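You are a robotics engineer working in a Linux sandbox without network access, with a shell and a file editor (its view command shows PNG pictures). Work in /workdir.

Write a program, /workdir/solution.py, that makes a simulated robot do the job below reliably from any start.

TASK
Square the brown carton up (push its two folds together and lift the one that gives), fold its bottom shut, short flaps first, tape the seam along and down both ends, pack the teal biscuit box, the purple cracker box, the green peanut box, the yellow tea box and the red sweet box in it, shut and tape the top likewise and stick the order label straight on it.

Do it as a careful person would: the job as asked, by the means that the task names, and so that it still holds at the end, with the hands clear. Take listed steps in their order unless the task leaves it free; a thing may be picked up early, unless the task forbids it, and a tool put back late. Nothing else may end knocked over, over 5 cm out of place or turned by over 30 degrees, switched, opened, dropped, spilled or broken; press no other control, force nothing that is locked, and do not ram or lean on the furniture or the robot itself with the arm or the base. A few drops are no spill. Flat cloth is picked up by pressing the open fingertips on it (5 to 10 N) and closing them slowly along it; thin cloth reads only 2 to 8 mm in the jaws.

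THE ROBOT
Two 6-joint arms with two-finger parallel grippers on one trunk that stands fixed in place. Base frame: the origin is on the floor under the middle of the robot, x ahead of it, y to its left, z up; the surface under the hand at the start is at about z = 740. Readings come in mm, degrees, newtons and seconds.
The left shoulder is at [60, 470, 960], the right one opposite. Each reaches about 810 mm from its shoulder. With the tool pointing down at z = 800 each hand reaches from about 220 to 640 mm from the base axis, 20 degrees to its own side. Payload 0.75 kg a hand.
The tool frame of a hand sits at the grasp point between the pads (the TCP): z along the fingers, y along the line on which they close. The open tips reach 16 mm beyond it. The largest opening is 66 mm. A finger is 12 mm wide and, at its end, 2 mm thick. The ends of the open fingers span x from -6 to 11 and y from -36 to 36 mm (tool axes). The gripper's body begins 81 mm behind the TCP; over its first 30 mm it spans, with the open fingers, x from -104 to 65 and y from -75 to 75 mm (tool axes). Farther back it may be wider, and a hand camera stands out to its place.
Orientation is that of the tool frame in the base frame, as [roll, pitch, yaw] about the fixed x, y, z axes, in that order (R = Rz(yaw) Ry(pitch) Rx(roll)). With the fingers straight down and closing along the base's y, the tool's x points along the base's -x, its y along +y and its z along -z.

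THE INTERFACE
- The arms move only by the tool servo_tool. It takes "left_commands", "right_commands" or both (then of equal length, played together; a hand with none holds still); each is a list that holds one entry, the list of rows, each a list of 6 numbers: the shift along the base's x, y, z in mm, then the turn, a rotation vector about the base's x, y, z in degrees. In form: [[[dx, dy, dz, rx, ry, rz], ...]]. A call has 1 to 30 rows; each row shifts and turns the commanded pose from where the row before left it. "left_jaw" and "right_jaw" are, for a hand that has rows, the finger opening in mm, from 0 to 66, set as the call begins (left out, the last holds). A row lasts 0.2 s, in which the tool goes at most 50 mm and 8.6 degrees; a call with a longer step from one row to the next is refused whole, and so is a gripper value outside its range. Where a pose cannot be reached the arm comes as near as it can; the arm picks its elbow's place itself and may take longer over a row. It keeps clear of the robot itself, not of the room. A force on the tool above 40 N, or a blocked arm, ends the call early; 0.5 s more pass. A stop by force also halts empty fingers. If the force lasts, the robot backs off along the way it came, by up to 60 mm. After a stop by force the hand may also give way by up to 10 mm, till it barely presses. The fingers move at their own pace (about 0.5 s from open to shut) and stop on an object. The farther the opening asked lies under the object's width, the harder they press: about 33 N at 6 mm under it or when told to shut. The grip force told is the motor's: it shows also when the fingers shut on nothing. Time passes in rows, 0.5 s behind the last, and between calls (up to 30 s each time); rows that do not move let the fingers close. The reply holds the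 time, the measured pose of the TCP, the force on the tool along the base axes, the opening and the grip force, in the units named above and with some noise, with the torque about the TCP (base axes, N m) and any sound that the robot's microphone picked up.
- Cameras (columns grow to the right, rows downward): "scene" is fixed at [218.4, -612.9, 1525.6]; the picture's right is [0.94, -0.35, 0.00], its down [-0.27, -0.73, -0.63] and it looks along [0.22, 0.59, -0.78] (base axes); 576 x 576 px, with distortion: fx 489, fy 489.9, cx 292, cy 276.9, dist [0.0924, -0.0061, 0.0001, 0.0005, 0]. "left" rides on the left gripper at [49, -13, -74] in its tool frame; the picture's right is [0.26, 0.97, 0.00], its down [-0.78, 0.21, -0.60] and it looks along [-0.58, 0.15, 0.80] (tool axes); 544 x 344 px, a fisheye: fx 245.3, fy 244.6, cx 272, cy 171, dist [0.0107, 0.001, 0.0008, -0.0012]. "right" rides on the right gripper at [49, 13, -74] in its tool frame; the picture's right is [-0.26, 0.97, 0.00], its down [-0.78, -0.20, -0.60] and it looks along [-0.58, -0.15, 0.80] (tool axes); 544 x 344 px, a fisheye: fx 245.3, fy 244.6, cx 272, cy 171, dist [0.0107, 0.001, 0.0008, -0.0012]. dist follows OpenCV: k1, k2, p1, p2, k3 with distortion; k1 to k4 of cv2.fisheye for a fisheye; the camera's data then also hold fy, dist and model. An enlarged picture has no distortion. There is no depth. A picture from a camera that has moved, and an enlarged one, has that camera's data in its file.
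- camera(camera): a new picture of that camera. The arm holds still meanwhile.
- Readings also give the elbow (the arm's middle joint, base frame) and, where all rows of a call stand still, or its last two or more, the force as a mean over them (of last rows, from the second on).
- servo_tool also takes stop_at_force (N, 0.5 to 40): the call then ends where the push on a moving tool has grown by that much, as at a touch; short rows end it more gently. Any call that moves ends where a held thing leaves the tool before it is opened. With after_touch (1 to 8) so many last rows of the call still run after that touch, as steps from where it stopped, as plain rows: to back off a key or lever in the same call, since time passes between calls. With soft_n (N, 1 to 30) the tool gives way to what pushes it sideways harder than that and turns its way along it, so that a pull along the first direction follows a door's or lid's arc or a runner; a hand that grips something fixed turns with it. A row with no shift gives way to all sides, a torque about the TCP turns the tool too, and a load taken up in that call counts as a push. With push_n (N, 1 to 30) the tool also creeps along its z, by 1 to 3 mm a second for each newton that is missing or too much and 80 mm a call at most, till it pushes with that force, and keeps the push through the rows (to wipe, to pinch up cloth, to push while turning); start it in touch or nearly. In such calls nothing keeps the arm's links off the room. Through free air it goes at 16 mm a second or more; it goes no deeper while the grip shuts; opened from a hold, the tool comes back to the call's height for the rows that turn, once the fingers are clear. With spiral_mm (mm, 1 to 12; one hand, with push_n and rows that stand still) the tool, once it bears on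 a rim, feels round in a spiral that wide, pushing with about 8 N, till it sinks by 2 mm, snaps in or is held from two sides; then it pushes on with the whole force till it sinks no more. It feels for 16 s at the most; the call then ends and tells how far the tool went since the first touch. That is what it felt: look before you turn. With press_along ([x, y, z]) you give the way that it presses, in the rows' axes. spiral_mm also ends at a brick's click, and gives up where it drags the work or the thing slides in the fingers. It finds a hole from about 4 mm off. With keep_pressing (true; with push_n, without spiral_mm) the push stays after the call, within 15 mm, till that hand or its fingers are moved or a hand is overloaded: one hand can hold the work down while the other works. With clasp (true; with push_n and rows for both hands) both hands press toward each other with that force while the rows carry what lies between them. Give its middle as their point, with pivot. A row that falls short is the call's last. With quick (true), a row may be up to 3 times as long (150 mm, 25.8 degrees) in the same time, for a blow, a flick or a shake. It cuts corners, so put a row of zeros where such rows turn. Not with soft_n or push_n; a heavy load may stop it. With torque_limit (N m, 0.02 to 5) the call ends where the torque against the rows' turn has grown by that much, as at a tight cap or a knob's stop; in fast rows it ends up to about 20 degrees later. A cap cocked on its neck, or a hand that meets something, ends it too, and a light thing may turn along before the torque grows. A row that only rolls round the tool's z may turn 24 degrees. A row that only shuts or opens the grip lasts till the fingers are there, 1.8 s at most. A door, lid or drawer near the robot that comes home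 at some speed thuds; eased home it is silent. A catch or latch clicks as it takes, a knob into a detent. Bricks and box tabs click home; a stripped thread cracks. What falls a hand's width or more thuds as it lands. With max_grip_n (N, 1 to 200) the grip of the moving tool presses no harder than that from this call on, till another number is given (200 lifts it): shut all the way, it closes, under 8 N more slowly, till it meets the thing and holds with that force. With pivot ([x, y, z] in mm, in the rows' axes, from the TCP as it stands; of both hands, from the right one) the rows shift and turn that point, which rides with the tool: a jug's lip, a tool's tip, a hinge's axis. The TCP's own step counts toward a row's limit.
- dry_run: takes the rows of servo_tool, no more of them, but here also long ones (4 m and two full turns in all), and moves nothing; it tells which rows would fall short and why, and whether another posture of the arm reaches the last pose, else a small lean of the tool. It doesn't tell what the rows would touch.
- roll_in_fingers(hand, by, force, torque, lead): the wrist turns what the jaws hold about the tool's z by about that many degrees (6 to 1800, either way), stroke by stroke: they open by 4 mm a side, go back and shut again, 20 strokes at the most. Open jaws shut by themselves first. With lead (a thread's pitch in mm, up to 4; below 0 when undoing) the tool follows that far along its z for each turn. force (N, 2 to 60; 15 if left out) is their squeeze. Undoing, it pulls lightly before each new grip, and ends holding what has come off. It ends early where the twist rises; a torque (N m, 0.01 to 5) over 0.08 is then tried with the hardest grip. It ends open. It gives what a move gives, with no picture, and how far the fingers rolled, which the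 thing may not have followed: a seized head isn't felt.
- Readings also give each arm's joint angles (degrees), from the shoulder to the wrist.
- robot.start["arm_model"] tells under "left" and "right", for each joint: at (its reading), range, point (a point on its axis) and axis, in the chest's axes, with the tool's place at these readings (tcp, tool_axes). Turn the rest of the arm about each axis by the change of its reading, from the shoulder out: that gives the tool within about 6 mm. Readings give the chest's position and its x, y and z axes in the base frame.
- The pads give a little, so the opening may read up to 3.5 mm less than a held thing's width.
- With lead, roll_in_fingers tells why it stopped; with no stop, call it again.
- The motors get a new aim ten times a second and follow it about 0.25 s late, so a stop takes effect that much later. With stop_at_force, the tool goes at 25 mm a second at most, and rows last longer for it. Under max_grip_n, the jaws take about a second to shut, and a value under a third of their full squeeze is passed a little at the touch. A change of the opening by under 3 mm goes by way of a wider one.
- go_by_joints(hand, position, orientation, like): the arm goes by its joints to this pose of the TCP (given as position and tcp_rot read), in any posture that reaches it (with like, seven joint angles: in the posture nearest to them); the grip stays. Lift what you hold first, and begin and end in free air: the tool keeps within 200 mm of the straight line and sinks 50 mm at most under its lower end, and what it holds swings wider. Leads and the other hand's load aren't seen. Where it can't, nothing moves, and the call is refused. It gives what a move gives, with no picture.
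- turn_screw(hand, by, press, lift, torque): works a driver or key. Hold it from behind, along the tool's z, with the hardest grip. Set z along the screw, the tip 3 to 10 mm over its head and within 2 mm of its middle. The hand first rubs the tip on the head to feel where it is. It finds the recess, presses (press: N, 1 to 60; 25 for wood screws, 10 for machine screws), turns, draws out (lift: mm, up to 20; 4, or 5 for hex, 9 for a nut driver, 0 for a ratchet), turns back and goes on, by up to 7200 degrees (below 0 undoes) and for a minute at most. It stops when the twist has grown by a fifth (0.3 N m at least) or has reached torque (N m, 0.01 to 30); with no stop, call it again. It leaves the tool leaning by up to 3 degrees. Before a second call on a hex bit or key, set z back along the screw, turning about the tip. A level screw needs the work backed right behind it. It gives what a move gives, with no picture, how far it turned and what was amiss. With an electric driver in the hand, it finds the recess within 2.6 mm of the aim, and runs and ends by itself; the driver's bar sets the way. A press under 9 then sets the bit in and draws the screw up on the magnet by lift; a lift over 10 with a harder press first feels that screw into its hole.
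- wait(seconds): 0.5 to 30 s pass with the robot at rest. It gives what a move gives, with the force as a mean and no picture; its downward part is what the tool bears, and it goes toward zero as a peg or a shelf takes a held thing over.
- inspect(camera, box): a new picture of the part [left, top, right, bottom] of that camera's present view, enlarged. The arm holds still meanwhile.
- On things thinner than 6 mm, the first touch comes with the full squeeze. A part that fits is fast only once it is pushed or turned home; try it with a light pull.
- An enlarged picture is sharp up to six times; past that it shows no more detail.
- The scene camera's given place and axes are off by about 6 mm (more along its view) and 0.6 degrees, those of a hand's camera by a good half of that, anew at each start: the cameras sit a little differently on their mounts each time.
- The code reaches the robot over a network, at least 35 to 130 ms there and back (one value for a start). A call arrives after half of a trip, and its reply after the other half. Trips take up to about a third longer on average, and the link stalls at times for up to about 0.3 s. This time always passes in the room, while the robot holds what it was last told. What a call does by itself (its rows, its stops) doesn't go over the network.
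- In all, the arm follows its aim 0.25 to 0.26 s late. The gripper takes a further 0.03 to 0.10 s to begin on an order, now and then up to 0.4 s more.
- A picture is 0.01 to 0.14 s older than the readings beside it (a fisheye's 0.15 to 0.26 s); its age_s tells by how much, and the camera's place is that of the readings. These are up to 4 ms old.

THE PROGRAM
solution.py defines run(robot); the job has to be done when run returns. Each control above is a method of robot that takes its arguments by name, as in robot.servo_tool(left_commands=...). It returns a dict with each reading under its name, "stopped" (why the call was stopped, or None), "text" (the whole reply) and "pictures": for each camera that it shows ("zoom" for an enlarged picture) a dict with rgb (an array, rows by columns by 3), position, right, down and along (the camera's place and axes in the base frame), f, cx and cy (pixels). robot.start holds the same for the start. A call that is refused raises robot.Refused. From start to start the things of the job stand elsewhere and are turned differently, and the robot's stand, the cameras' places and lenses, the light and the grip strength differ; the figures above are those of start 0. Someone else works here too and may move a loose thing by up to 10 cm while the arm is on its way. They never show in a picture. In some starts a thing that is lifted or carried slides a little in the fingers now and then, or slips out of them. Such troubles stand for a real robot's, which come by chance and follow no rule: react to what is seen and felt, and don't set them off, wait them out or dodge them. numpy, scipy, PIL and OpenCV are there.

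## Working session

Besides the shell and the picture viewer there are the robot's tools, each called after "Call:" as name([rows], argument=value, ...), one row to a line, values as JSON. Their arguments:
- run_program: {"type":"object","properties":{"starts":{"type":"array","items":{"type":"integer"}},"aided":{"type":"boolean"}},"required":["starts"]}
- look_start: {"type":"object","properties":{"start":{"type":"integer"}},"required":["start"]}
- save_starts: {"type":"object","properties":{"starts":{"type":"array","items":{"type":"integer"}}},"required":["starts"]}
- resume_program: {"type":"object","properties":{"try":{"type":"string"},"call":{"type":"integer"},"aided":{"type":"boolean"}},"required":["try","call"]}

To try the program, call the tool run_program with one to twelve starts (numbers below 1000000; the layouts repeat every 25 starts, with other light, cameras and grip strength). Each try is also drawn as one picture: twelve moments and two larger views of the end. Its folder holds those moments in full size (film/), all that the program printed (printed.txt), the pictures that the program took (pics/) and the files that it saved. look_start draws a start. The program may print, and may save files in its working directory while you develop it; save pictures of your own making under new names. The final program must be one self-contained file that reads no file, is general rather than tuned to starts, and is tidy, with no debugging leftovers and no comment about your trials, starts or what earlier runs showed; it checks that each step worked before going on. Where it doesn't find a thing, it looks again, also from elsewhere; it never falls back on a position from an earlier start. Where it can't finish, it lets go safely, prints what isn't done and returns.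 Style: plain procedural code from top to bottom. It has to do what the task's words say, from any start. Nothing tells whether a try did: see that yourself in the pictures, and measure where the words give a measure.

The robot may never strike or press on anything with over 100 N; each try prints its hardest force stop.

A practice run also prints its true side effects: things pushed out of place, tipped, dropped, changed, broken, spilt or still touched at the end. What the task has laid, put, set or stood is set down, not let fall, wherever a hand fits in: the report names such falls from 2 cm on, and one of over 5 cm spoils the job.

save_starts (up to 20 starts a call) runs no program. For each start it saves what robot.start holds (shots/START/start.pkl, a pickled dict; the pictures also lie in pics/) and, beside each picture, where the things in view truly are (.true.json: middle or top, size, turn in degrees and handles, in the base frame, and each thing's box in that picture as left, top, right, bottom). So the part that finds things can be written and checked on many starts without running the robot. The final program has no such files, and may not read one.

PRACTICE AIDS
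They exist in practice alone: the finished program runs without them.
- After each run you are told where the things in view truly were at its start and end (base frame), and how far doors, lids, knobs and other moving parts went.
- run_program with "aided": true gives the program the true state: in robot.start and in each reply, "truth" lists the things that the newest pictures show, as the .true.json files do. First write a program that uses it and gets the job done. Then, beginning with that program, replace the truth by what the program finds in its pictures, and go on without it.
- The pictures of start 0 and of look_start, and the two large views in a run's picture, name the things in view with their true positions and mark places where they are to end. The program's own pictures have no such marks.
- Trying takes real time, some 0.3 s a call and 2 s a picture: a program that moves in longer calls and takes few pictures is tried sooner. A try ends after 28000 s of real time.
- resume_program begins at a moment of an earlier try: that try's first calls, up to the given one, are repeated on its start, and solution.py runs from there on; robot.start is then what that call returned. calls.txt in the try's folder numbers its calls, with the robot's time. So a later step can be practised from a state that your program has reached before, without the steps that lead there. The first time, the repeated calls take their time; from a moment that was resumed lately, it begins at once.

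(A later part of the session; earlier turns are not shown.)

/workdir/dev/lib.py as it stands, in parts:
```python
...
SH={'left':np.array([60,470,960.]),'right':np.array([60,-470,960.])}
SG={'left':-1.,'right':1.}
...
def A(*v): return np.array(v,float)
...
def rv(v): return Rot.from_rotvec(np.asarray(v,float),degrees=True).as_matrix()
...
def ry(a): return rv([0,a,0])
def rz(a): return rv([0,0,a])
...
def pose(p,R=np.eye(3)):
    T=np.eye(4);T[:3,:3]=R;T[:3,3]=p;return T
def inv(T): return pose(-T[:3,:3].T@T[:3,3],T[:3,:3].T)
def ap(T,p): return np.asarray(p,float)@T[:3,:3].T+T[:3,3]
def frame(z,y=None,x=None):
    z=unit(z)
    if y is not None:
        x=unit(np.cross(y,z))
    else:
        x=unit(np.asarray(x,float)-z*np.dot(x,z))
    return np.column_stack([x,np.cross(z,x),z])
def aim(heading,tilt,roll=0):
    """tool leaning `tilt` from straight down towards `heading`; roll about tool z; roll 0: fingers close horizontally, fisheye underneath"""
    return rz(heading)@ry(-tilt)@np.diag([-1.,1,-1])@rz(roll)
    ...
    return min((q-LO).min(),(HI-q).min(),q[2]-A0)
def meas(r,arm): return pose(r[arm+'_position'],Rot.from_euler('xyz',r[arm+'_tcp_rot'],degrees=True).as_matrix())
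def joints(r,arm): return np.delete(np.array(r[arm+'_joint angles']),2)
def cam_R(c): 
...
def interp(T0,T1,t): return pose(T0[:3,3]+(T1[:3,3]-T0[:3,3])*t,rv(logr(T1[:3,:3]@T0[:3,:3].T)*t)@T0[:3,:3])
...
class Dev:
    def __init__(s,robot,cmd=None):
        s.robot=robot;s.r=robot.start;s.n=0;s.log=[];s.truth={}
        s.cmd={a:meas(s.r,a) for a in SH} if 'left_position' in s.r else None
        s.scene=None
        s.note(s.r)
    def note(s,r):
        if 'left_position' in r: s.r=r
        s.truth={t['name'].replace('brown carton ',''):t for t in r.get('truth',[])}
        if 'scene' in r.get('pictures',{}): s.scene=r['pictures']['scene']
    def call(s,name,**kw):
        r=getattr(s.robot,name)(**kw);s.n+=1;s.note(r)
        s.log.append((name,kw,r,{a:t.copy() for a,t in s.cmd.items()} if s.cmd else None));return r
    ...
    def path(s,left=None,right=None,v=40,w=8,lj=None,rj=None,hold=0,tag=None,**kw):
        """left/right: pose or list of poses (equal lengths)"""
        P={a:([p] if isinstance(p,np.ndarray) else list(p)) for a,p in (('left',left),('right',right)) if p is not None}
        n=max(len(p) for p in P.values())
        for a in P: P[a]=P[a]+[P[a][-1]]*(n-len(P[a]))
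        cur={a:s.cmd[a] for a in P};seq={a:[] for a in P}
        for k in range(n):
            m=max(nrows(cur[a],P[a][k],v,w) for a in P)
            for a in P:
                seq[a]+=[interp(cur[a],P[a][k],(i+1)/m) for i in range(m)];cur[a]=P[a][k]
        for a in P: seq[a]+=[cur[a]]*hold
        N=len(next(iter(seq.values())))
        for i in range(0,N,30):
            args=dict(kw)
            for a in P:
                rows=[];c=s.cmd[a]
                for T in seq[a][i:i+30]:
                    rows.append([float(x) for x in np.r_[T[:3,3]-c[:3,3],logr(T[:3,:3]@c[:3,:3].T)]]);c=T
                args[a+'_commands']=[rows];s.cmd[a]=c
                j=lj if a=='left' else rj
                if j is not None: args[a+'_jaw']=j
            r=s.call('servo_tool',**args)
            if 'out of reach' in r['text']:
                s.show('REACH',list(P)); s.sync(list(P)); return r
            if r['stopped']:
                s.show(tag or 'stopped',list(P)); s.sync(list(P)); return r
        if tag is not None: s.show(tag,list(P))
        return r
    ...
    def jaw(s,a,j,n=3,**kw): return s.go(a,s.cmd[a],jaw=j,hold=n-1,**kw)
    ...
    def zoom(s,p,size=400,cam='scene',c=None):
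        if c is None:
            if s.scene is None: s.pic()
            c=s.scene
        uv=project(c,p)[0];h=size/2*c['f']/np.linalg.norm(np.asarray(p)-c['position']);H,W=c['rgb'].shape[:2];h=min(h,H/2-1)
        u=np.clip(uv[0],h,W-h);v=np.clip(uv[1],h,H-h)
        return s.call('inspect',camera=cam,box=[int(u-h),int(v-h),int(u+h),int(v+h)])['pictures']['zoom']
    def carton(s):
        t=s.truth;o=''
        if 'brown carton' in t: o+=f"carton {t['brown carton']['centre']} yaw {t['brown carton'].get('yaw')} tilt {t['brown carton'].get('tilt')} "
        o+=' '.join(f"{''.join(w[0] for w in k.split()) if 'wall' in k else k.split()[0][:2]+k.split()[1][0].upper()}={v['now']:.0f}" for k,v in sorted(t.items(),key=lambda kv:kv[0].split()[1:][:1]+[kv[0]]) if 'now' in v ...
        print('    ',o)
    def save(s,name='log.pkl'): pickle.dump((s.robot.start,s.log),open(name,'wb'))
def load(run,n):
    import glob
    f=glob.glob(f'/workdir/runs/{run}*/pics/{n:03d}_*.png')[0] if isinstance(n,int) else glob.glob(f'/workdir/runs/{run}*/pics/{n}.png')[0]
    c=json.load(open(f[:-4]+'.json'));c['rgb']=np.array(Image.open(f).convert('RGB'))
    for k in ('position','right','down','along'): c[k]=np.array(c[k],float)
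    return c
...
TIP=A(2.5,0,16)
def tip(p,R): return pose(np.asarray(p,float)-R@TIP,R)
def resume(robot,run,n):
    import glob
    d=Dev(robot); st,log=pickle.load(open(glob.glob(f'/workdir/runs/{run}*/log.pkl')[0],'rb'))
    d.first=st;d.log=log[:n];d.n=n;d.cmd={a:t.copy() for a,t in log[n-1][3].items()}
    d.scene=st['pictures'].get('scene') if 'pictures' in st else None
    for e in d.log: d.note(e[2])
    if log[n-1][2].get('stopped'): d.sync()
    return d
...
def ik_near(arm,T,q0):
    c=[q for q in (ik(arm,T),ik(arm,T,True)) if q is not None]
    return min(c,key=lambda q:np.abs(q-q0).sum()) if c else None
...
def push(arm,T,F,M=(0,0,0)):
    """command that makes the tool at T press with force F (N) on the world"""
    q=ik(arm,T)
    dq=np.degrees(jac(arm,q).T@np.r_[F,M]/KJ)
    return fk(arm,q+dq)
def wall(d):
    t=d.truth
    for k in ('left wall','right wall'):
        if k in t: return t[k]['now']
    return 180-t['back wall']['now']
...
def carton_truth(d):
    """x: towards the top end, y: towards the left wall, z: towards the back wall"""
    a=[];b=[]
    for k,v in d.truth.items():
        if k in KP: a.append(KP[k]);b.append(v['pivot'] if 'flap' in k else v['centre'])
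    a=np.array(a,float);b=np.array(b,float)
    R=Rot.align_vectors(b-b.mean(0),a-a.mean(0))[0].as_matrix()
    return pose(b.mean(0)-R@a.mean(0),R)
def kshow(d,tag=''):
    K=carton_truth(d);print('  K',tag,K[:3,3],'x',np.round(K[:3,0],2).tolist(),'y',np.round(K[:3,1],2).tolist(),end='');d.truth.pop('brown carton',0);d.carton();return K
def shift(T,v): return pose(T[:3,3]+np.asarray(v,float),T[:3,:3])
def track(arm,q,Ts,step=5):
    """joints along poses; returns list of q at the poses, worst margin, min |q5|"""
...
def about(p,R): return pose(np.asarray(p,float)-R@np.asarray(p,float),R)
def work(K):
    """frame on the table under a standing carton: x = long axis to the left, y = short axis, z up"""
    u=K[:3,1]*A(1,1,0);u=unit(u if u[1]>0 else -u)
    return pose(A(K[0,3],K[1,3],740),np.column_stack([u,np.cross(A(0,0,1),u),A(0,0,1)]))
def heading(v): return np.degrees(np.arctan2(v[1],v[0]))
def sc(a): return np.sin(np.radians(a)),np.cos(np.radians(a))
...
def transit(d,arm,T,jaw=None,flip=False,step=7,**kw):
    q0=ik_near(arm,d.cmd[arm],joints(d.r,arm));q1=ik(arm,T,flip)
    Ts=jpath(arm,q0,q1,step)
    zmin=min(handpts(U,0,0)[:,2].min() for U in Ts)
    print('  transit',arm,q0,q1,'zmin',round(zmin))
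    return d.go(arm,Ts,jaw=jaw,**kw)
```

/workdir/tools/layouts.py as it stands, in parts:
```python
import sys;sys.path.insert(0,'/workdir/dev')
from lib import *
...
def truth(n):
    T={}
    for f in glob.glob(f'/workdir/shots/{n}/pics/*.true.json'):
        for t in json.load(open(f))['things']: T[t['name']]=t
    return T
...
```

Call:
resume_program(try="033_start2", call=60, aided=true)

```text
start 2: the program ran to its end; ended at 130 s after 16 calls; force stops 0; side effects: order box back is still touched; order box back bottom is still touched; order box left bottom is still touched; order box right bottom is still touched; picture: runs/035_start2/film.png
truly, at the start (base frame, mm): brown carton middle [434.0, 50.0, 742.0], turned -90.0 degrees; teal biscuit box middle [359.0, 225.0, 758.0], turned 2.0 degrees; brown carton inside top [384.0, 50.0, 818.0], turned -90.0 degrees; purple cracker box middle [319.0, 326.0, 760.0], turned 175.0 degrees; green peanut box middle [509.0, 253.0, 757.0], turned -135.0 degrees; yellow tea box middle [667.0, 123.0, 761.0], turned 96.0 degrees; red sweet box middle [606.0, 313.0, 753.0], turned -93.0 degrees; order label middle [649.0, -145.0, 815.0], turned -90.0 degrees; brown carton back bottom flap middle [340.0, -100.0, 751.0], turned to 0.0 degrees (shut 90.0, open 0.0); brown carton front bottom flap middle [340.0, 50.0, 742.0], turned to 0.0 degrees (shut 90.0, open 0.0); brown carton back wall middle [434.0, -100.0, 751.0], turned to 178.0 degrees (shut 90.0, open 0.0); brown carton left bottom flap middle [344.0, 85.0, 748.0], turned to 0.0 degrees (shut 90.0, open 0.0); brown carton left wall middle [434.0, 85.0, 748.0], turned to 2.0 degrees (shut 90.0, open 0.0); brown carton back top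 flap middle [528.0, -100.0, 751.0], turned to 0.0 degrees (shut 90.0, open 0.0); brown carton front top flap middle [528.0, 50.0, 742.0], turned to 0.0 degrees (shut 90.0, open 0.0); brown carton left top flap middle [524.0, 85.0, 748.0], turned to 0.0 degrees (shut 90.0, open 0.0)
truly, at the end (base frame, mm): brown carton middle [335.0, -213.0, 871.0], turned 16.0 degrees; teal biscuit box middle [356.0, 227.0, 758.0], turned 3.0 degrees; brown carton inside top [313.0, -139.0, 921.0], turned 16.0 degrees; purple cracker box middle [319.0, 326.0, 760.0], turned 175.0 degrees; green peanut box middle [509.0, 253.0, 757.0], turned -135.0 degrees; yellow tea box middle [667.0, 123.0, 761.0], turned 96.0 degrees; red sweet box middle [606.0, 313.0, 753.0], turned -93.0 degrees; order label middle [649.0, -145.0, 815.0], turned -90.0 degrees; brown carton right bottom flap middle [478.0, -116.0, 961.0], turned to 3.3 degrees (shut 90.0, open 0.0); brown carton right wall middle [480.0, -117.0, 871.0], turned to 42.4 degrees (shut 90.0, open 0.0); brown carton left bottom flap middle [267.0, -177.0, 961.0], turned to 1.5 degrees (shut 90.0, open 0.0); brown carton left wall middle [266.0, -176.0, 871.0], turned to 42.4 degrees (shut 90.0, open 0.0); brown carton back bottom flap middle [411.0, -80.0, 965.0], turned to -0.8 degrees (shut 90.0, open 0.0); brown carton back wall middle [412.0, -81.0, 871.0], turned to 137.6 degrees (shut 90.0, open 0.0); brown carton front bottom flap middle [335.0, -213.0, 965.0], turned to -1.3 degrees (shut 90.0, open 0.0); brown carton right top flap middle [480.0, -117.0, 782.0], turned to -0.0 degrees (shut 90.0, open 0.0)
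truly, parts that move: brown carton back bottom flap turns from 90 (shut) to 0 (open) degrees: 0 at the start, -1.8 to 0.9 on the way, -0.8 at the end; brown carton front bottom flap turns from 90 (shut) to 0 (open) degrees: 0 at the start, -2.1 to 1.8 on the way, -1.3 at the end; brown carton back wall turns from 90 (shut) to 0 (open) degrees: 178 at the start, 95.5 to 178 on the way, 137.6 at the end; brown carton left bottom flap turns from 90 (shut) to 0 (open) degrees: 0 at the start, 0 to 5.6 on the way, 1.5 at the end; brown carton left wall turns from 90 (shut) to 0 (open) degrees: 2 at the start, 2 to 84.5 on the way, 42.4 at the end; brown carton back top flap turns from 90 (shut) to 0 (open) degrees: 0 at the start, 0 to 0 on the way, 0 at the end; brown carton front top flap turns from 90 (shut) to 0 (open) degrees: 0 at the start, 0 to 0 on the way, 0 at the end; brown carton left top flap turns from 90 (shut) to 0 (open) degrees: 0 at the start, 0 to 0 on the way, 0 at the end
  K  [ 402.8 -115.2  871.3] x [-0.0, -0.0, -1.0] y [-0.7, 0.72, -0.0]     baB=1 frB=0 leB=0 riB=-0 leT=0 riT=-0 bw=96 lw=84
  K  [380.5 -94.7 871.5] x [0.01, 0.06, -1.0] y [-0.91, 0.42, 0.01]     baB=-2 frB=0 leB=0 riB=3 riT=-0 bw=135 lw=45 rw=45
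  K  [381.  -95.8 871.5] x [0.01, 0.06, -1.0] y [-0.91, 0.41, 0.01]     baB=-2 frB=0 leB=0 riB=2 riT=-0 bw=134 lw=46 rw=46
[68] 135 t=113.2 |L p[320.2 -26.5 928.2] e[ 4.3 -0.2  2.1] er[ 0.7 -0.5  0.4] F[-1.5  1.2  1.3] w0.0 |R p[ 461.8 -175.8  922.1] e[12.  -2.3 37.3] er[ 2.1 -0.6 -2.1] F[13.5  3.4 34.4] w0.0
  K  [381.  -95.8 871.5] x [0.01, 0.06, -1.0] y [-0.91, 0.41, 0.01]     baB=-2 frB=2 leB=0 riB=2 riT=-0 bw=134 lw=46 rw=46
  K  [370.5 -95.6 871.3] x [0.01, 0.03, -1.0] y [-0.95, 0.31, 0.0]     baB=-1 frB=1 leB=0 riB=2 riT=-0 bw=115 lw=65 rw=65
[76] 97 t=130.0 |L p[ 299.7 -106.4  937.7] e[ 1.6 -5.  18.3] er[-0.8 -1.4  0. ] F[-1.3 -0.1 11.3] w0.0 |R p[ 473.9 -155.3  922.4] e[-2.8  0.7 -5.2] er[-1.7  3.3  0.7] F[ 2.4 -0.7 -1.4] w0.0
  K  [ 372.4 -143.   871.5] x [-0.02, 0.06, -1.0] y [-1.0, -0.05, 0.01]     baB=-1 frB=-1 leB=2 riB=3 riT=-0 bw=138 lw=42 rw=42
```

```bash
cd /workdir; python3 - <<'EOF'
import sys;sys.path.insert(0,'/workdir/dev')
from lib import *
for run in ('035','034'):
  import glob
  st,log=pickle.load(open(glob.glob(f'runs/{run}*/log.pkl')[0],'rb'))
  class D: pass
  for i in range(59,68):
    r=log[i][2];d=D();d.truth={t['name'].replace('brown carton ',''):t for t in r['truth']}
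    t=d.truth;K=carton_truth(d)
    if i==59: W=work(K)
    o=''
    for a in ('left','right'):
        o+=f" {a[0]} {ap(inv(W),ap(meas(r,a),TIP))} c{ap(inv(W),ap(log[i][3][a],TIP))}"
    print(i+1,o,ap(inv(W),K[:3,3])[:2],round(heading(K[:3,1])),t['right wall']['now'],t['right bottom flap']['now'])
EOF
ls runs/035_start2/film
```

```text
00_99s.png
01_99s.png
02_105s.png
03_105s.png
04_111s.png
05_111s.png
06_118s.png
07_118s.png
08_124s.png
09_124s.png
10_130s.png
11_130s.pngTraceback (most recent call last):
  File "<stdin>", line 14, in <module>
KeyError: 'right wall'
```

View /workdir/runs/035_start2/film.png

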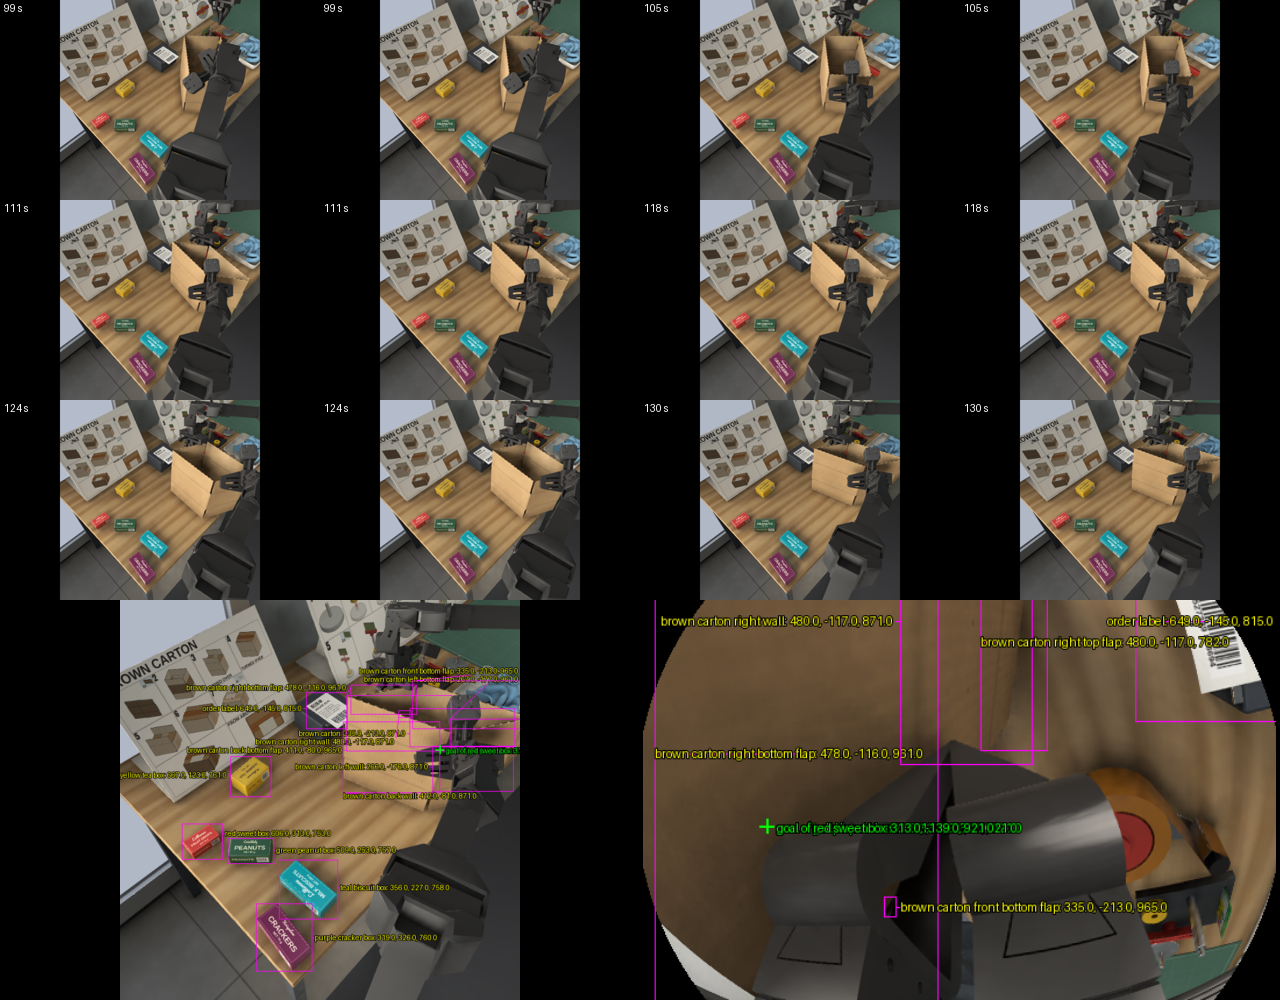

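```bash
cd /workdir; cat > tools/trace.py <<'EOF'
import sys,glob;sys.path.insert(0,'/workdir/dev')
from lib import *
run,a0,a1=sys.argv[1],int(sys.argv[2]),int(sys.argv[3])
st,log=pickle.load(open(glob.glob(f'/workdir/runs/{run}*/log.pkl')[0],'rb'))
class D: pass
W=None
for i in range(a0-1,min(a1,len(log))):
    r=log[i][2]
    if 'left_position' not in r: continue
    d=D();d.truth={t['name'].replace('brown carton ',''):t for t in r['truth']}
    K=carton_truth(d)
    if W is None: W=work(K)
    o=''
    for a in ('left','right'):
        o+=f" {a[0]} {ap(inv(W),ap(meas(r,a),TIP)).round()} c{ap(inv(W),ap(log[i][3][a],TIP)).round()}"
    print(i+1,o,ap(inv(W),K[:3,3])[:2].round(),round(heading(K[:3,1])),end='');Dev.carton(d) if d.truth.pop('brown carton',1) else 0
EOF
python3 tools/trace.py 035 60 66; python3 tools/trace.py 034 60 66
```

```text
60  l [150.  -1. 229.] c[148.  -1. 228.] r [-146.    3.  230.] c[-149.    1.  228.] [0. 0.] 134     baB=1 frB=0 leB=0 riB=-0 leT=0 riT=-0 bw=96 lw=84
61  l [118.  -4. 174.] c[117.   0. 173.] r [-146.    3.  230.] c[-149.    1.  228.] [0. 0.] 134     baB=1 frB=0 leB=0 riB=-0 leT=0 bw=96 lw=84 rw=84
62  l [113.  -4. 174.] c[111.  -5. 176.] r [-104.    2.  223.] c[-80.  -3. 231.] [ 0. -3.] 138     baB=-2 frB=0 leB=0 riB=16 leT=0 bw=105 lw=75 rw=75
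63  l [110.  -7. 176.] c[112.  -4. 175.] r [-70.  -1. 214.] c[-67.  -1. 222.] [23. 10.] 152     baB=-1 frB=0 leB=0 riB=4 leT=0 bw=132 lw=48 rw=48
64  l [110.  -6. 176.] c[113.  -2. 174.] r [-64.   1. 204.] c[-60.   0. 208.] [25.  9.] 153     baB=-2 frB=0 leB=0 riB=5 leT=0 bw=134 lw=46 rw=46
65  l [111.  -4. 176.] c[115.   0. 173.] r [-61.   4. 187.] c[-59.   1. 192.] [28.  7.] 154     baB=-2 frB=0 leB=0 riB=5 leT=0 bw=137 lw=43 rw=43
66  l [112.  -3. 176.] c[115.   0. 173.] r [-66.   4. 176.] c[-70.   2. 175.] [30.  2.] 155     baB=-2 frB=0 leB=0 riB=3 riT=-0 bw=135 lw=45 rw=45
60  l [150.  -1. 229.] c[148.  -1. 228.] r [-146.    3.  230.] c[-149.    1.  228.] [0. 0.] 134     baB=1 frB=0 leB=0 riB=-0 leT=0 riT=-0 bw=96 lw=84
61  l [116.  -1. 174.] c[117.   0. 173.] r [-146.    3.  230.] c[-149.    1.  228.] [-10.  -1.] 134     baB=1 frB=0 leB=1 riB=-0 leT=0 bw=96 lw=84 rw=84
62  l [116.  -1. 174.] c[117.   0. 173.] r [-120.    1.  223.] c[-115.   -0.  233.] [-5. -1.] 134     baB=1 frB=0 leB=5 riB=5 leT=0 bw=96 lw=84 rw=84
63  l [115.  -0. 174.] c[110.  -6. 176.] r [-107.    1.  223.] c[-80.  -3. 231.] [-3. -1.] 135     baB=1 frB=0 leB=7 riB=19 leT=0 bw=95 lw=85 rw=85
64  l [115.  -0. 174.] c[111.  -4. 175.] r [-93.   1. 217.] c[-67.  -1. 222.] [-3. -1.] 135     baB=-1 frB=0 leB=7 riB=41 leT=0 bw=95 lw=85 rw=85
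65  l [115.   1. 174.] c[113.  -2. 174.] r [-83.   2. 206.] c[-60.   0. 208.] [-2.  0.] 135     baB=-2 frB=0 leB=7 riB=62 leT=0 bw=94 lw=86 rw=86
66  l [116.   1. 173.] c[115.   0. 173.] r [-78.   3. 195.] c[-59.   1. 192.] [-2.  0.] 135     baB=-2 frB=0 leB=7 riB=80 leT=0 bw=93 lw=87 rw=87
```

```bash
cd /workdir
cat > solution.py <<'EOF'
import sys;sys.path.insert(0,'/workdir/dev')
from lib import *
def run(robot):
    d=resume(robot,'033',60)
    K=kshow(d)
    W=work(K);h=heading(W[:3,0])
    Rs={'left':aim(h+180,45,0),'right':aim(h,45,0)}
    def at(arm,ph,s=50,off=0,F=0,v=0):
        a,b=sc(ph);u=111.75-s*a+(3+off)*b;z=183+s*b+(3+off)*a;g=-SG[arm]
        if ph>90: u=111.75-s;z=183-s*np.tan(np.radians(ph-90))+3;a,b=1,0
        return push(arm,tip(ap(W,(g*u,v,z)),Rs[arm]),W[:3,:3]@A(-g*b,0,-a)*F)
    d.path(left=shift(d.cmd['left'],(-20,20,50)),right=shift(d.cmd['right'],(0,-40,50)))
    transit(d,'left',at('left',0,70,60),60);transit(d,'right',at('right',0,70,60),60)
    for arm,other in (('right','left'),('left','right')):
        d.path(**{other:[at(other,0,-10,25),at(other,0,-10,2)],arm:[at(arm,0,50,25),at(arm,0,50,2)]},v=25)
        for ph in (15,35,55,75,95,110,122):
            r=d.path(**{arm:at(arm,ph,F=5),other:at(other,0,-10,F=4*max(0,sc(ph+15)[1]))},v=10,tag=ph if ph==122 else None)
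            if ph in(35,75,122): K=kshow(d)
            if K[2,0]>-.97 or r['stopped'] or abs(wall(d)-90)>20: return
        d.zoom(A(420,-80,920),400);d.call('wait',seconds=3)
        d.path(**{arm:[at(arm,90),at(arm,60,50,15),at(arm,0,60,35)],other:at(other,0,-10,25)},v=15);K=kshow(d);W=work(K)
    R=aim(h-90,48,0)
    def drag(ph,up=0,F=1):
        a,b=sc(ph)
        if ph<70: T=pose(ap(W,(0,-76.75+76*a,187+76*b+up))-R@A(15.5,0,-12),R)
        else: T=tip(ap(W,(0,-76.75+48*a,190+48*b)),R)
        return push('right',T,W[:3,:3]@(A(0,b,-a)*5+A(0,-a,-b)*8*b)*F)
    d.path(right=[at('right',0,-10,40),at('right',0,130,50)],rj=0)
    transit(d,'right',drag(0,30,0));d.zoom(A(420,-80,950),400)
    for ph in (0,10,20,35,50,65,80,92):
        r=d.path(right=drag(ph),v=10,tag=ph if ph in(20,92) else None);K=kshow(d)
        if K[2,0]>-.97 or r['stopped']: break
    d.zoom(A(420,-80,920),400)
EOF
```

```text
(no output)
```

Call:
resume_program(try="033_start2", call=60, aided=true)

```text
start 2: the program crashed; ended at 108 s after 2 calls; force stops 0; side effects: none; picture: runs/036_start2/film.png
truly, at the start (base frame, mm): brown carton middle [434.0, 50.0, 742.0], turned -90.0 degrees; teal biscuit box middle [359.0, 225.0, 758.0], turned 2.0 degrees; brown carton inside top [384.0, 50.0, 818.0], turned -90.0 degrees; purple cracker box middle [319.0, 326.0, 760.0], turned 175.0 degrees; green peanut box middle [509.0, 253.0, 757.0], turned -135.0 degrees; yellow tea box middle [667.0, 123.0, 761.0], turned 96.0 degrees; red sweet box middle [606.0, 313.0, 753.0], turned -93.0 degrees; order label middle [649.0, -145.0, 815.0], turned -90.0 degrees; brown carton back bottom flap middle [340.0, -100.0, 751.0], turned to 0.0 degrees (shut 90.0, open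 0.0); brown carton front bottom flap middle [340.0, 50.0, 742.0], turned to 0.0 degrees (shut 90.0, open 0.0); brown carton back wall middle [434.0, -100.0, 751.0], turned to 178.0 degrees (shut 90.0, open 0.0); brown carton left bottom flap middle [344.0, 85.0, 748.0], turned to 0.0 degrees (shut 90.0, open 0.0); brown carton left wall middle [434.0, 85.0, 748.0], turned to 2.0 degrees (shut 90.0, open 0.0); brown carton back top flap middle [528.0, -100.0, 751.0], turned to 0.0 degrees (shut 90.0, open 0.0); brown carton front top flap middle [528.0, 50.0, 742.0], turned to 0.0 degrees (shut 90.0, open 0.0); brown carton left top flap middle [524.0, 85.0, 748.0], turned to 0.0 degrees (shut 90.0, open 0.0)
truly, at the end (base frame, mm): brown carton middle [345.0, -165.0, 871.0], turned -44.0 degrees; teal biscuit box middle [356.0, 227.0, 758.0], turned 3.0 degrees; brown carton inside top [398.0, -110.0, 921.0], turned -44.0 degrees; purple cracker box middle [319.0, 326.0, 760.0], turned 175.0 degrees; green peanut box middle [509.0, 253.0, 757.0], turned -135.0 degrees; yellow tea box middle [667.0, 123.0, 761.0], turned 96.0 degrees; red sweet box middle [606.0, 313.0, 753.0], turned -93.0 degrees; order label middle [649.0, -145.0, 815.0], turned -90.0 degrees; brown carton left bottom flap middle [323.0, -37.0, 961.0], turned to 0.0 degrees (shut 90.0, open 0.0); brown carton right bottom flap middle [483.0, -193.0, 961.0], turned to -0.0 degrees (shut 90.0, open 0.0); brown carton left wall middle [323.0, -37.0, 871.0], turned to 84.5 degrees (shut 90.0, open 0.0); brown carton right wall middle [483.0, -193.0, 871.0], turned to 84.5 degrees (shut 90.0, open 0.0); brown carton front bottom flap middle [345.0, -165.0, 965.0], turned to 0.2 degrees (shut 90.0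, open 0.0); brown carton back bottom flap middle [461.0, -65.0, 965.0], turned to 0.9 degrees (shut 90.0, open 0.0); brown carton left top flap middle [323.0, -37.0, 782.0], turned to 0.0 degrees (shut 90.0, open 0.0); brown carton back wall middle [461.0, -65.0, 871.0], turned to 95.5 degrees (shut 90.0, open 0.0)
truly, parts that move: brown carton back bottom flap turns from 90 (shut) to 0 (open) degrees: 0 at the start, 0 to 0.9 on the way, 0.9 at the end; brown carton front bottom flap turns from 90 (shut) to 0 (open) degrees: 0 at the start, 0 to 0.2 on the way, 0.2 at the end; brown carton back wall turns from 90 (shut) to 0 (open) degrees: 178 at the start, 95.5 to 178 on the way, 95.5 at the end; brown carton left bottom flap turns from 90 (shut) to 0 (open) degrees: 0 at the start, 0 to 0 on the way, 0 at the end; brown carton left wall turns from 90 (shut) to 0 (open) degrees: 2 at the start, 2 to 84.5 on the way, 84.5 at the end; brown carton back top flap turns from 90 (shut) to 0 (open) degrees: 0 at the start, 0 to 0 on the way, 0 at the end; brown carton front top flap turns from 90 (shut) to 0 (open) degrees: 0 at the start, 0 to 0 on the way, 0 at the end; brown carton left top flap turns from 90 (shut) to 0 (open) degrees: 0 at the start, 0 to 0 on the way, 0 at the end
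  K  [ 402.8 -115.2  871.3] x [-0.0, -0.0, -1.0] y [-0.7, 0.72, -0.0]     baB=1 frB=0 leB=0 riB=-0 leT=0 riT=-0 bw=96 lw=84
  transit left [ 67.1  15.4  77.1  -7.6  68.9 142.6] [ 71.9   5.8 104.8 -35.4  32.7  50.1] zmin 989
Traceback (most recent call last):
  File "solution.py", line 13, in run
    transit(d,'left',at('left',0,70,60),60);transit(d,'right',at('right',0,70,60),60)
                                                              ~~^^^^^^^^^^^^^^^^^
  File "solution.py", line 11, in at
    return push(arm,tip(ap(W,(g*u,v,z)),Rs[arm]),W[:3,:3]@A(-g*b,0,-a)*F)
  File "/workdir/dev/lib.py", line 214, in push
    dq=np.degrees(jac(arm,q).T@np.r_[F,M]/KJ)
                  ~~~^^^^^^^
  File "/workdir/dev/lib.py", line 202, in jac
    T=fk(arm,q);J=np.zeros((6,6))
  File "/workdir/dev/lib.py", line 33, in fk
    R=rz(s*q[0]); R2=R@ry(q[1]); e=SH[arm]+R2@A(60,0,300)
           ~^^^
TypeError: 'NoneType' object is not subscriptable
```

```bash
cd /workdir; cat > tools/mock.py <<'EOF'
"""runs solution.py against a kinematic stand-in: catches exceptions and reach trouble before a real try"""
import sys,os,copy;sys.path.insert(0,'/workdir/dev');os.chdir('/tmp')
import lib;from lib import *
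lib.MOCK[0]=True
class Robot:
    def __init__(s): s.start=pickle.load(open('/workdir/shots/2/start.pkl','rb'));s.r=None;s.t=0
    def init(s,d):
        s.r=copy.deepcopy(d.r);s.cmd={a:t.copy() for a,t in d.cmd.items()};s.q={a:ik_near(a,s.cmd[a],joints(d.r,a)) for a in SH};s.n=d.n;s.pics=d.scene
        s.r['truth']=d.log[-1][2].get('truth',[])
    def reply(s):
        r=copy.deepcopy(s.r);r['stopped']=None;r['text']='';r['time_s']=round(s.t,1);r['pictures']={}
        for a in SH:
            r[a+'_position']=list(s.cmd[a][:3,3]);r[a+'_tcp_rot']=list(Rot.from_matrix(s.cmd[a][:3,:3]).as_euler('xyz',degrees=True));r[a+'_joint angles']=list(np.insert(s.q[a],2,0))
        return r
    def servo_tool(s,**k):
        s.n+=1
        for a in SH:
            rows=k.get(a+'_commands',[[]])[0];Ts=[];T=s.cmd[a]
            for w in rows: T=pose(T[:3,3]+w[:3],rv(w[3:])@T[:3,:3]);Ts.append(T)
            if not rows: continue
            o,m,m5=track(a,s.q[a],Ts)
            if m<4 or m5<8: print(f'!! call {s.n} {a} margin {m:.0f} q5 {m5:.0f}',s.q[a],o[-1] if o else None,T[:3,3])
            if o: s.q[a]=o[-1]
            s.cmd[a]=T;n=len(rows)
        s.t+=.2*n+.6
        return s.reply()
    def wait(s,seconds): s.n+=1;s.t+=seconds;return s.reply()
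    def camera(s,camera,**k): s.n+=1;return {'pictures':{camera:s.pics,'zoom':s.pics},'truth':s.r['truth']}
    inspect=camera
    def dry_run(s,**k): s.n+=1;return {'text':'','stopped':None}
R=Robot();res=lib.resume
def resume(robot,run,n):
    d=res(robot,run,n);robot.init(d);return d
lib.resume=resume
lib.Dev.show=lambda *a,**k:None
g={};exec(open('/workdir/solution.py').read(),g);g['run'](R);print('mock ok, time',round(R.t))
EOF
cat >> dev/lib.py <<'EOF'
MOCK=[False]
_kshow=kshow
def kshow(d,expect=None):
    if MOCK[0]:
        if expect is not None: d.K=expect
        return getattr(d,'K',None) if hasattr(d,'K') else carton_truth(d)
    K=carton_truth(d);print(f'  K{d.n}',K[:3,3].round(),'up',round(-K[2,0],2),'h',round(heading(K[:3,1])),end='');d.truth.pop('brown carton',0);d.carton();return K
def carton(s):
    t=s.truth;print(' ',' '.join(f"{''.join(w[0] for w in k.split()) if 'wall' in k else k.split()[0][:2]+k.split()[1][0].upper()}={v['now']:.0f}" for k,v in sorted(t.items(),key=lambda kv:kv[0].split()[1:][:1]+[kv[0]]) if 'now' in v and ('wall' in k and k[0]=='b' or 'flap' in k and abs(v['now'])>2.5)))
Dev.carton=carton
EOF
cat > solution.py <<'EOF'
import sys;sys.path.insert(0,'/workdir/dev')
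from lib import *
def run(robot):
    d=resume(robot,'030',46)
    K=kshow(d)
    T0=d.cmd['right'];G=inv(K)@T0
    Kf=pose(A(395,-130,871.5),rz(30)@ry(90))
    G1=about(A(-108,0,76.75),ry(-18))@G
    Ts=[]
    for ph,yaw,f,xy in ((0,-3,0,None),(20,3,.5,(325,-85)),(40,10,1,(340,-115)),(60,20,1,(375,-125)),(75,27,1,(420,-120)),(90,30,1,None)):
        s,c=sc(ph);Kk=pose(A(0,0,740+131.5*s+78.5*c+24),rz(yaw)@ry(ph));T=Kk@interp(G,G1,f)
        T[:2,3]=xy if xy else (T0[:2,3] if ph==0 else (Kf@G1)[:2,3]);Ts.append(T)
    d.path(right=Ts,v=15,w=5);kshow(d)
    d.path(right=shift(Kf@G1,(0,0,5)),v=6);d.jaw('right',40)
    T=d.cmd['right']
    d.path(right=pose(T[:3,3]+A(0,0,62),rv(A(.64,-.77,0)*15)@T[:3,:3]),v=15);K=kshow(d,Kf)
    W=work(K);h=heading(W[:3,0])
    Rs={'left':aim(h+180,45,0),'right':aim(h,45,0)}
    def at(arm,ph,s=50,off=0,F=0,v=0):
        a,b=sc(ph);u=111.75-s*a+(3+off)*b;z=183+s*b+(3+off)*a;g=-SG[arm]
        if ph>90: u=111.75-s;z=183-s*np.tan(np.radians(ph-90))+3;a,b=1,0
        return push(arm,tip(ap(W,(g*u,v,z)),Rs[arm]),W[:3,:3]@A(-g*b,0,-a)*F)
    d.path(right=shift(d.cmd['right'],(-10,-170,20)))
    transit(d,'right',at('right',0,70,40),60);transit(d,'left',at('left',0,70,60),60)
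    for arm,other in (('right','left'),('left','right')):
        d.path(**{other:[at(other,0,-10,25),at(other,0,-10,2)],arm:[at(arm,0,50,25),at(arm,0,50,2)]},v=25)
        for phs in ((15,35),(55,75),(95,110,122)):
            r=d.path(**{arm:[at(arm,ph,F=5) for ph in phs],other:[at(other,0,-10,F=4*max(0,sc(ph+15)[1])) for ph in phs]},v=10,tag='end' if 122 in phs else None)
            K=kshow(d)
            if K[2,0]>-.97 or r['stopped'] or abs(wall(d)-90)>20: return
        d.zoom(A(420,-80,920),400);d.call('wait',seconds=3)
        d.path(**{arm:[at(arm,90),at(arm,60,50,15),at(arm,0,60,35)],other:at(other,0,-10,25)},v=15);K=kshow(d);W=work(K)
    R=aim(h-90,48,0)
    def drag(ph,up=0,F=1):
        a,b=sc(ph)
        if ph<70: T=pose(ap(W,(0,-76.75+76*a,187+76*b+up))-R@A(15.5,0,-12),R)
        else: T=tip(ap(W,(0,-76.75+48*a,190+48*b)),R)
        return push('right',T,W[:3,:3]@(A(0,b,-a)*5+A(0,-a,-b)*8*b)*F)
    d.path(right=[at('right',0,-10,40),at('right',0,120,30)],rj=0)
    transit(d,'right',drag(0,35,0));d.zoom(A(420,-80,950),400)
    for ph in (0,10,20,35,50,65,80,92):
        r=d.path(right=drag(ph),v=10,tag=ph if ph in(20,92) else None);K=kshow(d)
        if K[2,0]>-.97 or r['stopped']: break
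    d.zoom(A(420,-80,920),400)
EOF
python3 tools/mock.py
```

```text
  transit right [  14.5    7.7   83.4   26.7   78.9 -111.3] [   8.8   28.8   70.1   41.8   98.2 -111.5] zmin 989
  transit left [ 17.1 -13.6 125.6  16.7  54.3 -51.1] [ 61.6   4.2 106.8  -2.7  24.    3.6] zmin 951
  transit right [   9.9   27.1   63.4   43.1  103.7 -104.9] [ 47.3  14.5  87.1 -23.3  33.9  31.4] zmin 980
mock ok, time 55
```

Call:
resume_program(try="030_start2", call=46, aided=true)

```text
start 2: the program ran to its end; ended at 92 s after 11 calls; force stops 1, the hardest at 40 N; side effects: order box left bottom is still touched; order box right bottom is still touched; order box front bottom is still touched; picture: runs/037_start2/film.png
truly, at the start (base frame, mm): brown carton middle [434.0, 50.0, 742.0], turned -90.0 degrees; teal biscuit box middle [359.0, 225.0, 758.0], turned 2.0 degrees; brown carton inside top [384.0, 50.0, 818.0], turned -90.0 degrees; purple cracker box middle [319.0, 326.0, 760.0], turned 175.0 degrees; green peanut box middle [509.0, 253.0, 757.0], turned -135.0 degrees; yellow tea box middle [667.0, 123.0, 761.0], turned 96.0 degrees; red sweet box middle [606.0, 313.0, 753.0], turned -93.0 degrees; order label middle [649.0, -145.0, 815.0], turned -90.0 degrees; brown carton back bottom flap middle [340.0, -100.0, 751.0], turned to 0.0 degrees (shut 90.0, open 0.0); brown carton front bottom flap middle [340.0, 50.0, 742.0], turned to 0.0 degrees (shut 90.0, open 0.0); brown carton back wall middle [434.0, -100.0, 751.0], turned to 178.0 degrees (shut 90.0, open 0.0); brown carton left bottom flap middle [344.0, 85.0, 748.0], turned to 0.0 degrees (shut 90.0, open 0.0); brown carton left wall middle [434.0, 85.0, 748.0], turned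 to 2.0 degrees (shut 90.0, open 0.0); brown carton back top flap middle [528.0, -100.0, 751.0], turned to 0.0 degrees (shut 90.0, open 0.0); brown carton front top flap middle [528.0, 50.0, 742.0], turned to 0.0 degrees (shut 90.0, open 0.0); brown carton left top flap middle [524.0, 85.0, 748.0], turned to 0.0 degrees (shut 90.0, open 0.0)
truly, at the end (base frame, mm): brown carton middle [339.0, -177.0, 871.0], turned -58.0 degrees; teal biscuit box middle [356.0, 227.0, 758.0], turned 3.0 degrees; brown carton inside top [404.0, -136.0, 921.0], turned -58.0 degrees; purple cracker box middle [319.0, 326.0, 760.0], turned 175.0 degrees; green peanut box middle [509.0, 253.0, 757.0], turned -135.0 degrees; yellow tea box middle [667.0, 123.0, 761.0], turned 96.0 degrees; red sweet box middle [606.0, 313.0, 753.0], turned -93.0 degrees; order label middle [649.0, -145.0, 815.0], turned -90.0 degrees; brown carton right bottom flap middle [445.0, -200.0, 919.0], turned to 96.5 degrees (shut 90.0, open 0.0); brown carton left bottom flap middle [346.0, -44.0, 961.0], turned to 1.1 degrees (shut 90.0, open 0.0); brown carton left wall middle [346.0, -43.0, 871.0], turned to 88.2 degrees (shut 90.0, open 0.0); brown carton right wall middle [465.0, -233.0, 871.0], turned to 88.2 degrees (shut 90.0, open 0.0); brown carton back bottom flap middle [471.0, -100.0, 965.0], turned to 1.1 degrees (shut 90.0, open 0.0); brown carton front bottom flap middle [341.0, -176.0, 965.0], turned to 3.2 degrees (shut 90.0, open 0.0); brown carton back wall middle [471.0, -99.0, 871.0], turned to 91.8 degrees (shut 90.0, open 0.0); brown carton left top flap middle [346.0, -43.0, 782.0], turned to 0.0 degrees (shut 90.0, open 0.0)
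truly, parts that move: brown carton back bottom flap turns from 90 (shut) to 0 (open) degrees: 0 at the start, -6.5 to 3.2 on the way, 1.1 at the end; brown carton front bottom flap turns from 90 (shut) to 0 (open) degrees: 0 at the start, 0 to 3.3 on the way, 3.2 at the end; brown carton back wall turns from 90 (shut) to 0 (open) degrees: 178 at the start, 87.9 to 178 on the way, 91.8 at the end; brown carton left bottom flap turns from 90 (shut) to 0 (open) degrees: 0 at the start, 0 to 1.1 on the way, 1.1 at the end; brown carton left wall turns from 90 (shut) to 0 (open) degrees: 2 at the start, 2 to 92.1 on the way, 88.2 at the end; brown carton back top flap turns from 90 (shut) to 0 (open) degrees: 0 at the start, 0 to 0.4 on the way, 0.4 at the end; brown carton front top flap turns from 90 (shut) to 0 (open) degrees: 0 at the start, 0 to 0 on the way, 0 at the end; brown carton left top flap turns from 90 (shut) to 0 (open) degrees: 0 at the start, 0 to 0 on the way, 0 at the end
  K46 [444. -36. 819.] up 0.0 h 87  baB=-6 bw=88
  K47 [ 405. -132.  879.] up 1.0 h 120  bw=93
  K50 [ 403. -134.  871.] up 1.0 h 120  bw=93
  transit right [  14.5    7.7   83.4   26.7   78.9 -111.3] [   8.1   30.2   67.8   41.7   99.3 -111.3] zmin 989
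  transit left [ 17.1 -13.6 125.6  16.7  54.3 -51.1] [ 60.7   5.5 105.1  -1.1  24.4   1.4] zmin 951
  K55 [ 404. -137.  871.] up 1.0 h 122  riB=42 bw=91
  K56 [ 404. -138.  871.] up 1.0 h 122  riB=85 bw=91
[57] end t=92.4 |L p[341.7 -26.9 926.7] e[ 1.  -0.4  0.6] er[ 0.7 -0.7 -0.2] F[ 0.4 -1.6  2.2] w60.0 |R p[ 448.5 -199.6  943.4] e[11.8 -1.4 42.8] er[ 2.2  1.9 -6.3] F[-0.4  0.3  2.2] w59.5 STOP stopped in row 6 (right hand): the force on the tool passed its limit at 40 N (the readings are from after the stop); the commanded pose is now the measured one >>stopped in row 6 (right hand): the force on the tool passed its limit at 40 N (the readings are from after the stop); the commanded pose is now the measured one
  K57 [ 405. -138.  871.] up 1.0 h 122  frB=3 riB=96 bw=92
```

```bash
cd /workdir; python3 tools/trace.py 037 54 57; ls runs/037_start2/film runs/037_start2; python3 -c "
from PIL import Image
im=Image.open('runs/037_start2/film.png');print(im.size);im.crop((0,600,1280,1000)).save('view/m.png')"
```

```text
54  l [119.  -5. 175.] c[117.  -4. 173.] r [-117.    1.  225.] c[-116.    1.  233.] [0. 0.] 121  riB=4 bw=91
55  l [116.  -4. 175.] c[114.  -4. 175.] r [-94.  -1. 216.] c[-70.   3. 223.] [-2. -1.] 122  riB=42 bw=91
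56  l [115.  -4. 174.] c[115.  -4. 173.] r [-66.  -1. 199.] c[-60.   3. 192.] [-3. -1.] 122  riB=85 bw=91
57  l [114.  -4. 174.] c[115.  -4. 173.] r [-69.  -8. 191.] c[-62.   3. 147.] [-4. -1.] 122  frB=3 riB=96 bw=92
runs/037_start2:
calls.txt
film
film.png
log.pkl
printed.txt
solution.py

runs/037_start2/film:
00_68s.png
01_68s.png
02_75s.png
03_75s.png
04_81s.png
05_81s.png
06_87s.png
07_87s.png
08_92s.png
09_92s.png
10_92s.png
11_92s.png
(1280, 1000)
```

View /workdir/view/m.png

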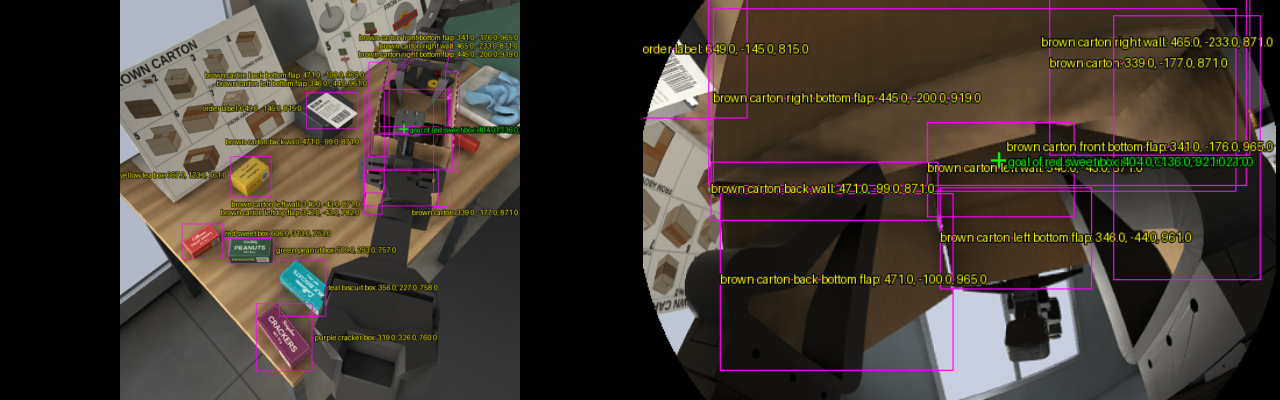

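```bash
cd /workdir
cat > solution.py <<'EOF'
import sys;sys.path.insert(0,'/workdir/dev')
from lib import *
def run(robot):
    d=resume(robot,'037',56)
    K=kshow(d)
    W=work(K);h=heading(W[:3,0])
    Rs={'left':aim(h+180,45,0),'right':aim(h,45,0)}
    def at(arm,ph,s=50,off=0,F=0,v=0):
        a,b=sc(ph);u=111.75-s*a+(3+off)*b;z=183+s*b+(3+off)*a;g=-SG[arm]
        if ph>90: u=111.75-s;z=183-s*np.tan(np.radians(ph-90))+3;a,b=1,0
        return push(arm,tip(ap(W,(g*u,v,z)),Rs[arm]),W[:3,:3]@A(-g*b,0,-a)*F)
    for arm,other in (('right','left'),('left','right')):
        if arm=='left': d.path(**{other:[at(other,0,-10,25),at(other,0,-10,2)],arm:[at(arm,0,50,25),at(arm,0,50,2)]},v=25,lj=30,rj=60)
        else: d.jaw('right',28)
        for phs in ((15,35),(55,75),(95,110,122))[2*(arm=='right'):]:
            r=d.path(**{arm:[at(arm,ph,50 if ph<90 else 45,F=5) for ph in phs],other:[at(other,0,-10,F=4*max(0,sc(ph+15)[1])) for ph in phs]},v=10,tag='end' if 122 in phs else None)
            K=kshow(d)
            if K[2,0]>-.97 or r['stopped'] or abs(wall(d)-90)>20: return
        d.zoom(A(420,-80,920),400);d.call('wait',seconds=3)
        d.path(**{arm:[at(arm,90),at(arm,60,50,15),at(arm,0,60,35)],other:at(other,0,-10,25)},v=15);K=kshow(d);W=work(K)
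    R=aim(h-90,48,0)
    def drag(ph,up=0,F=1):
        a,b=sc(ph)
        if ph<70: T=pose(ap(W,(0,-76.75+76*a,187+76*b+up))-R@A(15.5,0,-12),R)
        else: T=tip(ap(W,(0,-76.75+48*a,190+48*b)),R)
        return push('right',T,W[:3,:3]@(A(0,b,-a)*5+A(0,-a,-b)*8*b)*F)
    d.path(right=[at('right',0,-10,40),at('right',0,120,30)],rj=0)
    transit(d,'right',drag(0,35,0));d.zoom(A(420,-80,950),400)
    for ph in (0,10,20,35,50,65,80,92):
        r=d.path(right=drag(ph),v=10,tag=ph if ph in(20,92) else None);K=kshow(d)
        if K[2,0]>-.97 or r['stopped']: break
    d.zoom(A(420,-80,920),400)
EOF
python3 tools/mock.py
```

```text
  transit right [   9.3   31.6   55.9   43.2  107.7 -104.7] [ 45.4  14.6  86.9 -18.6  32.6  24.9] zmin 983
mock ok, time 35
```

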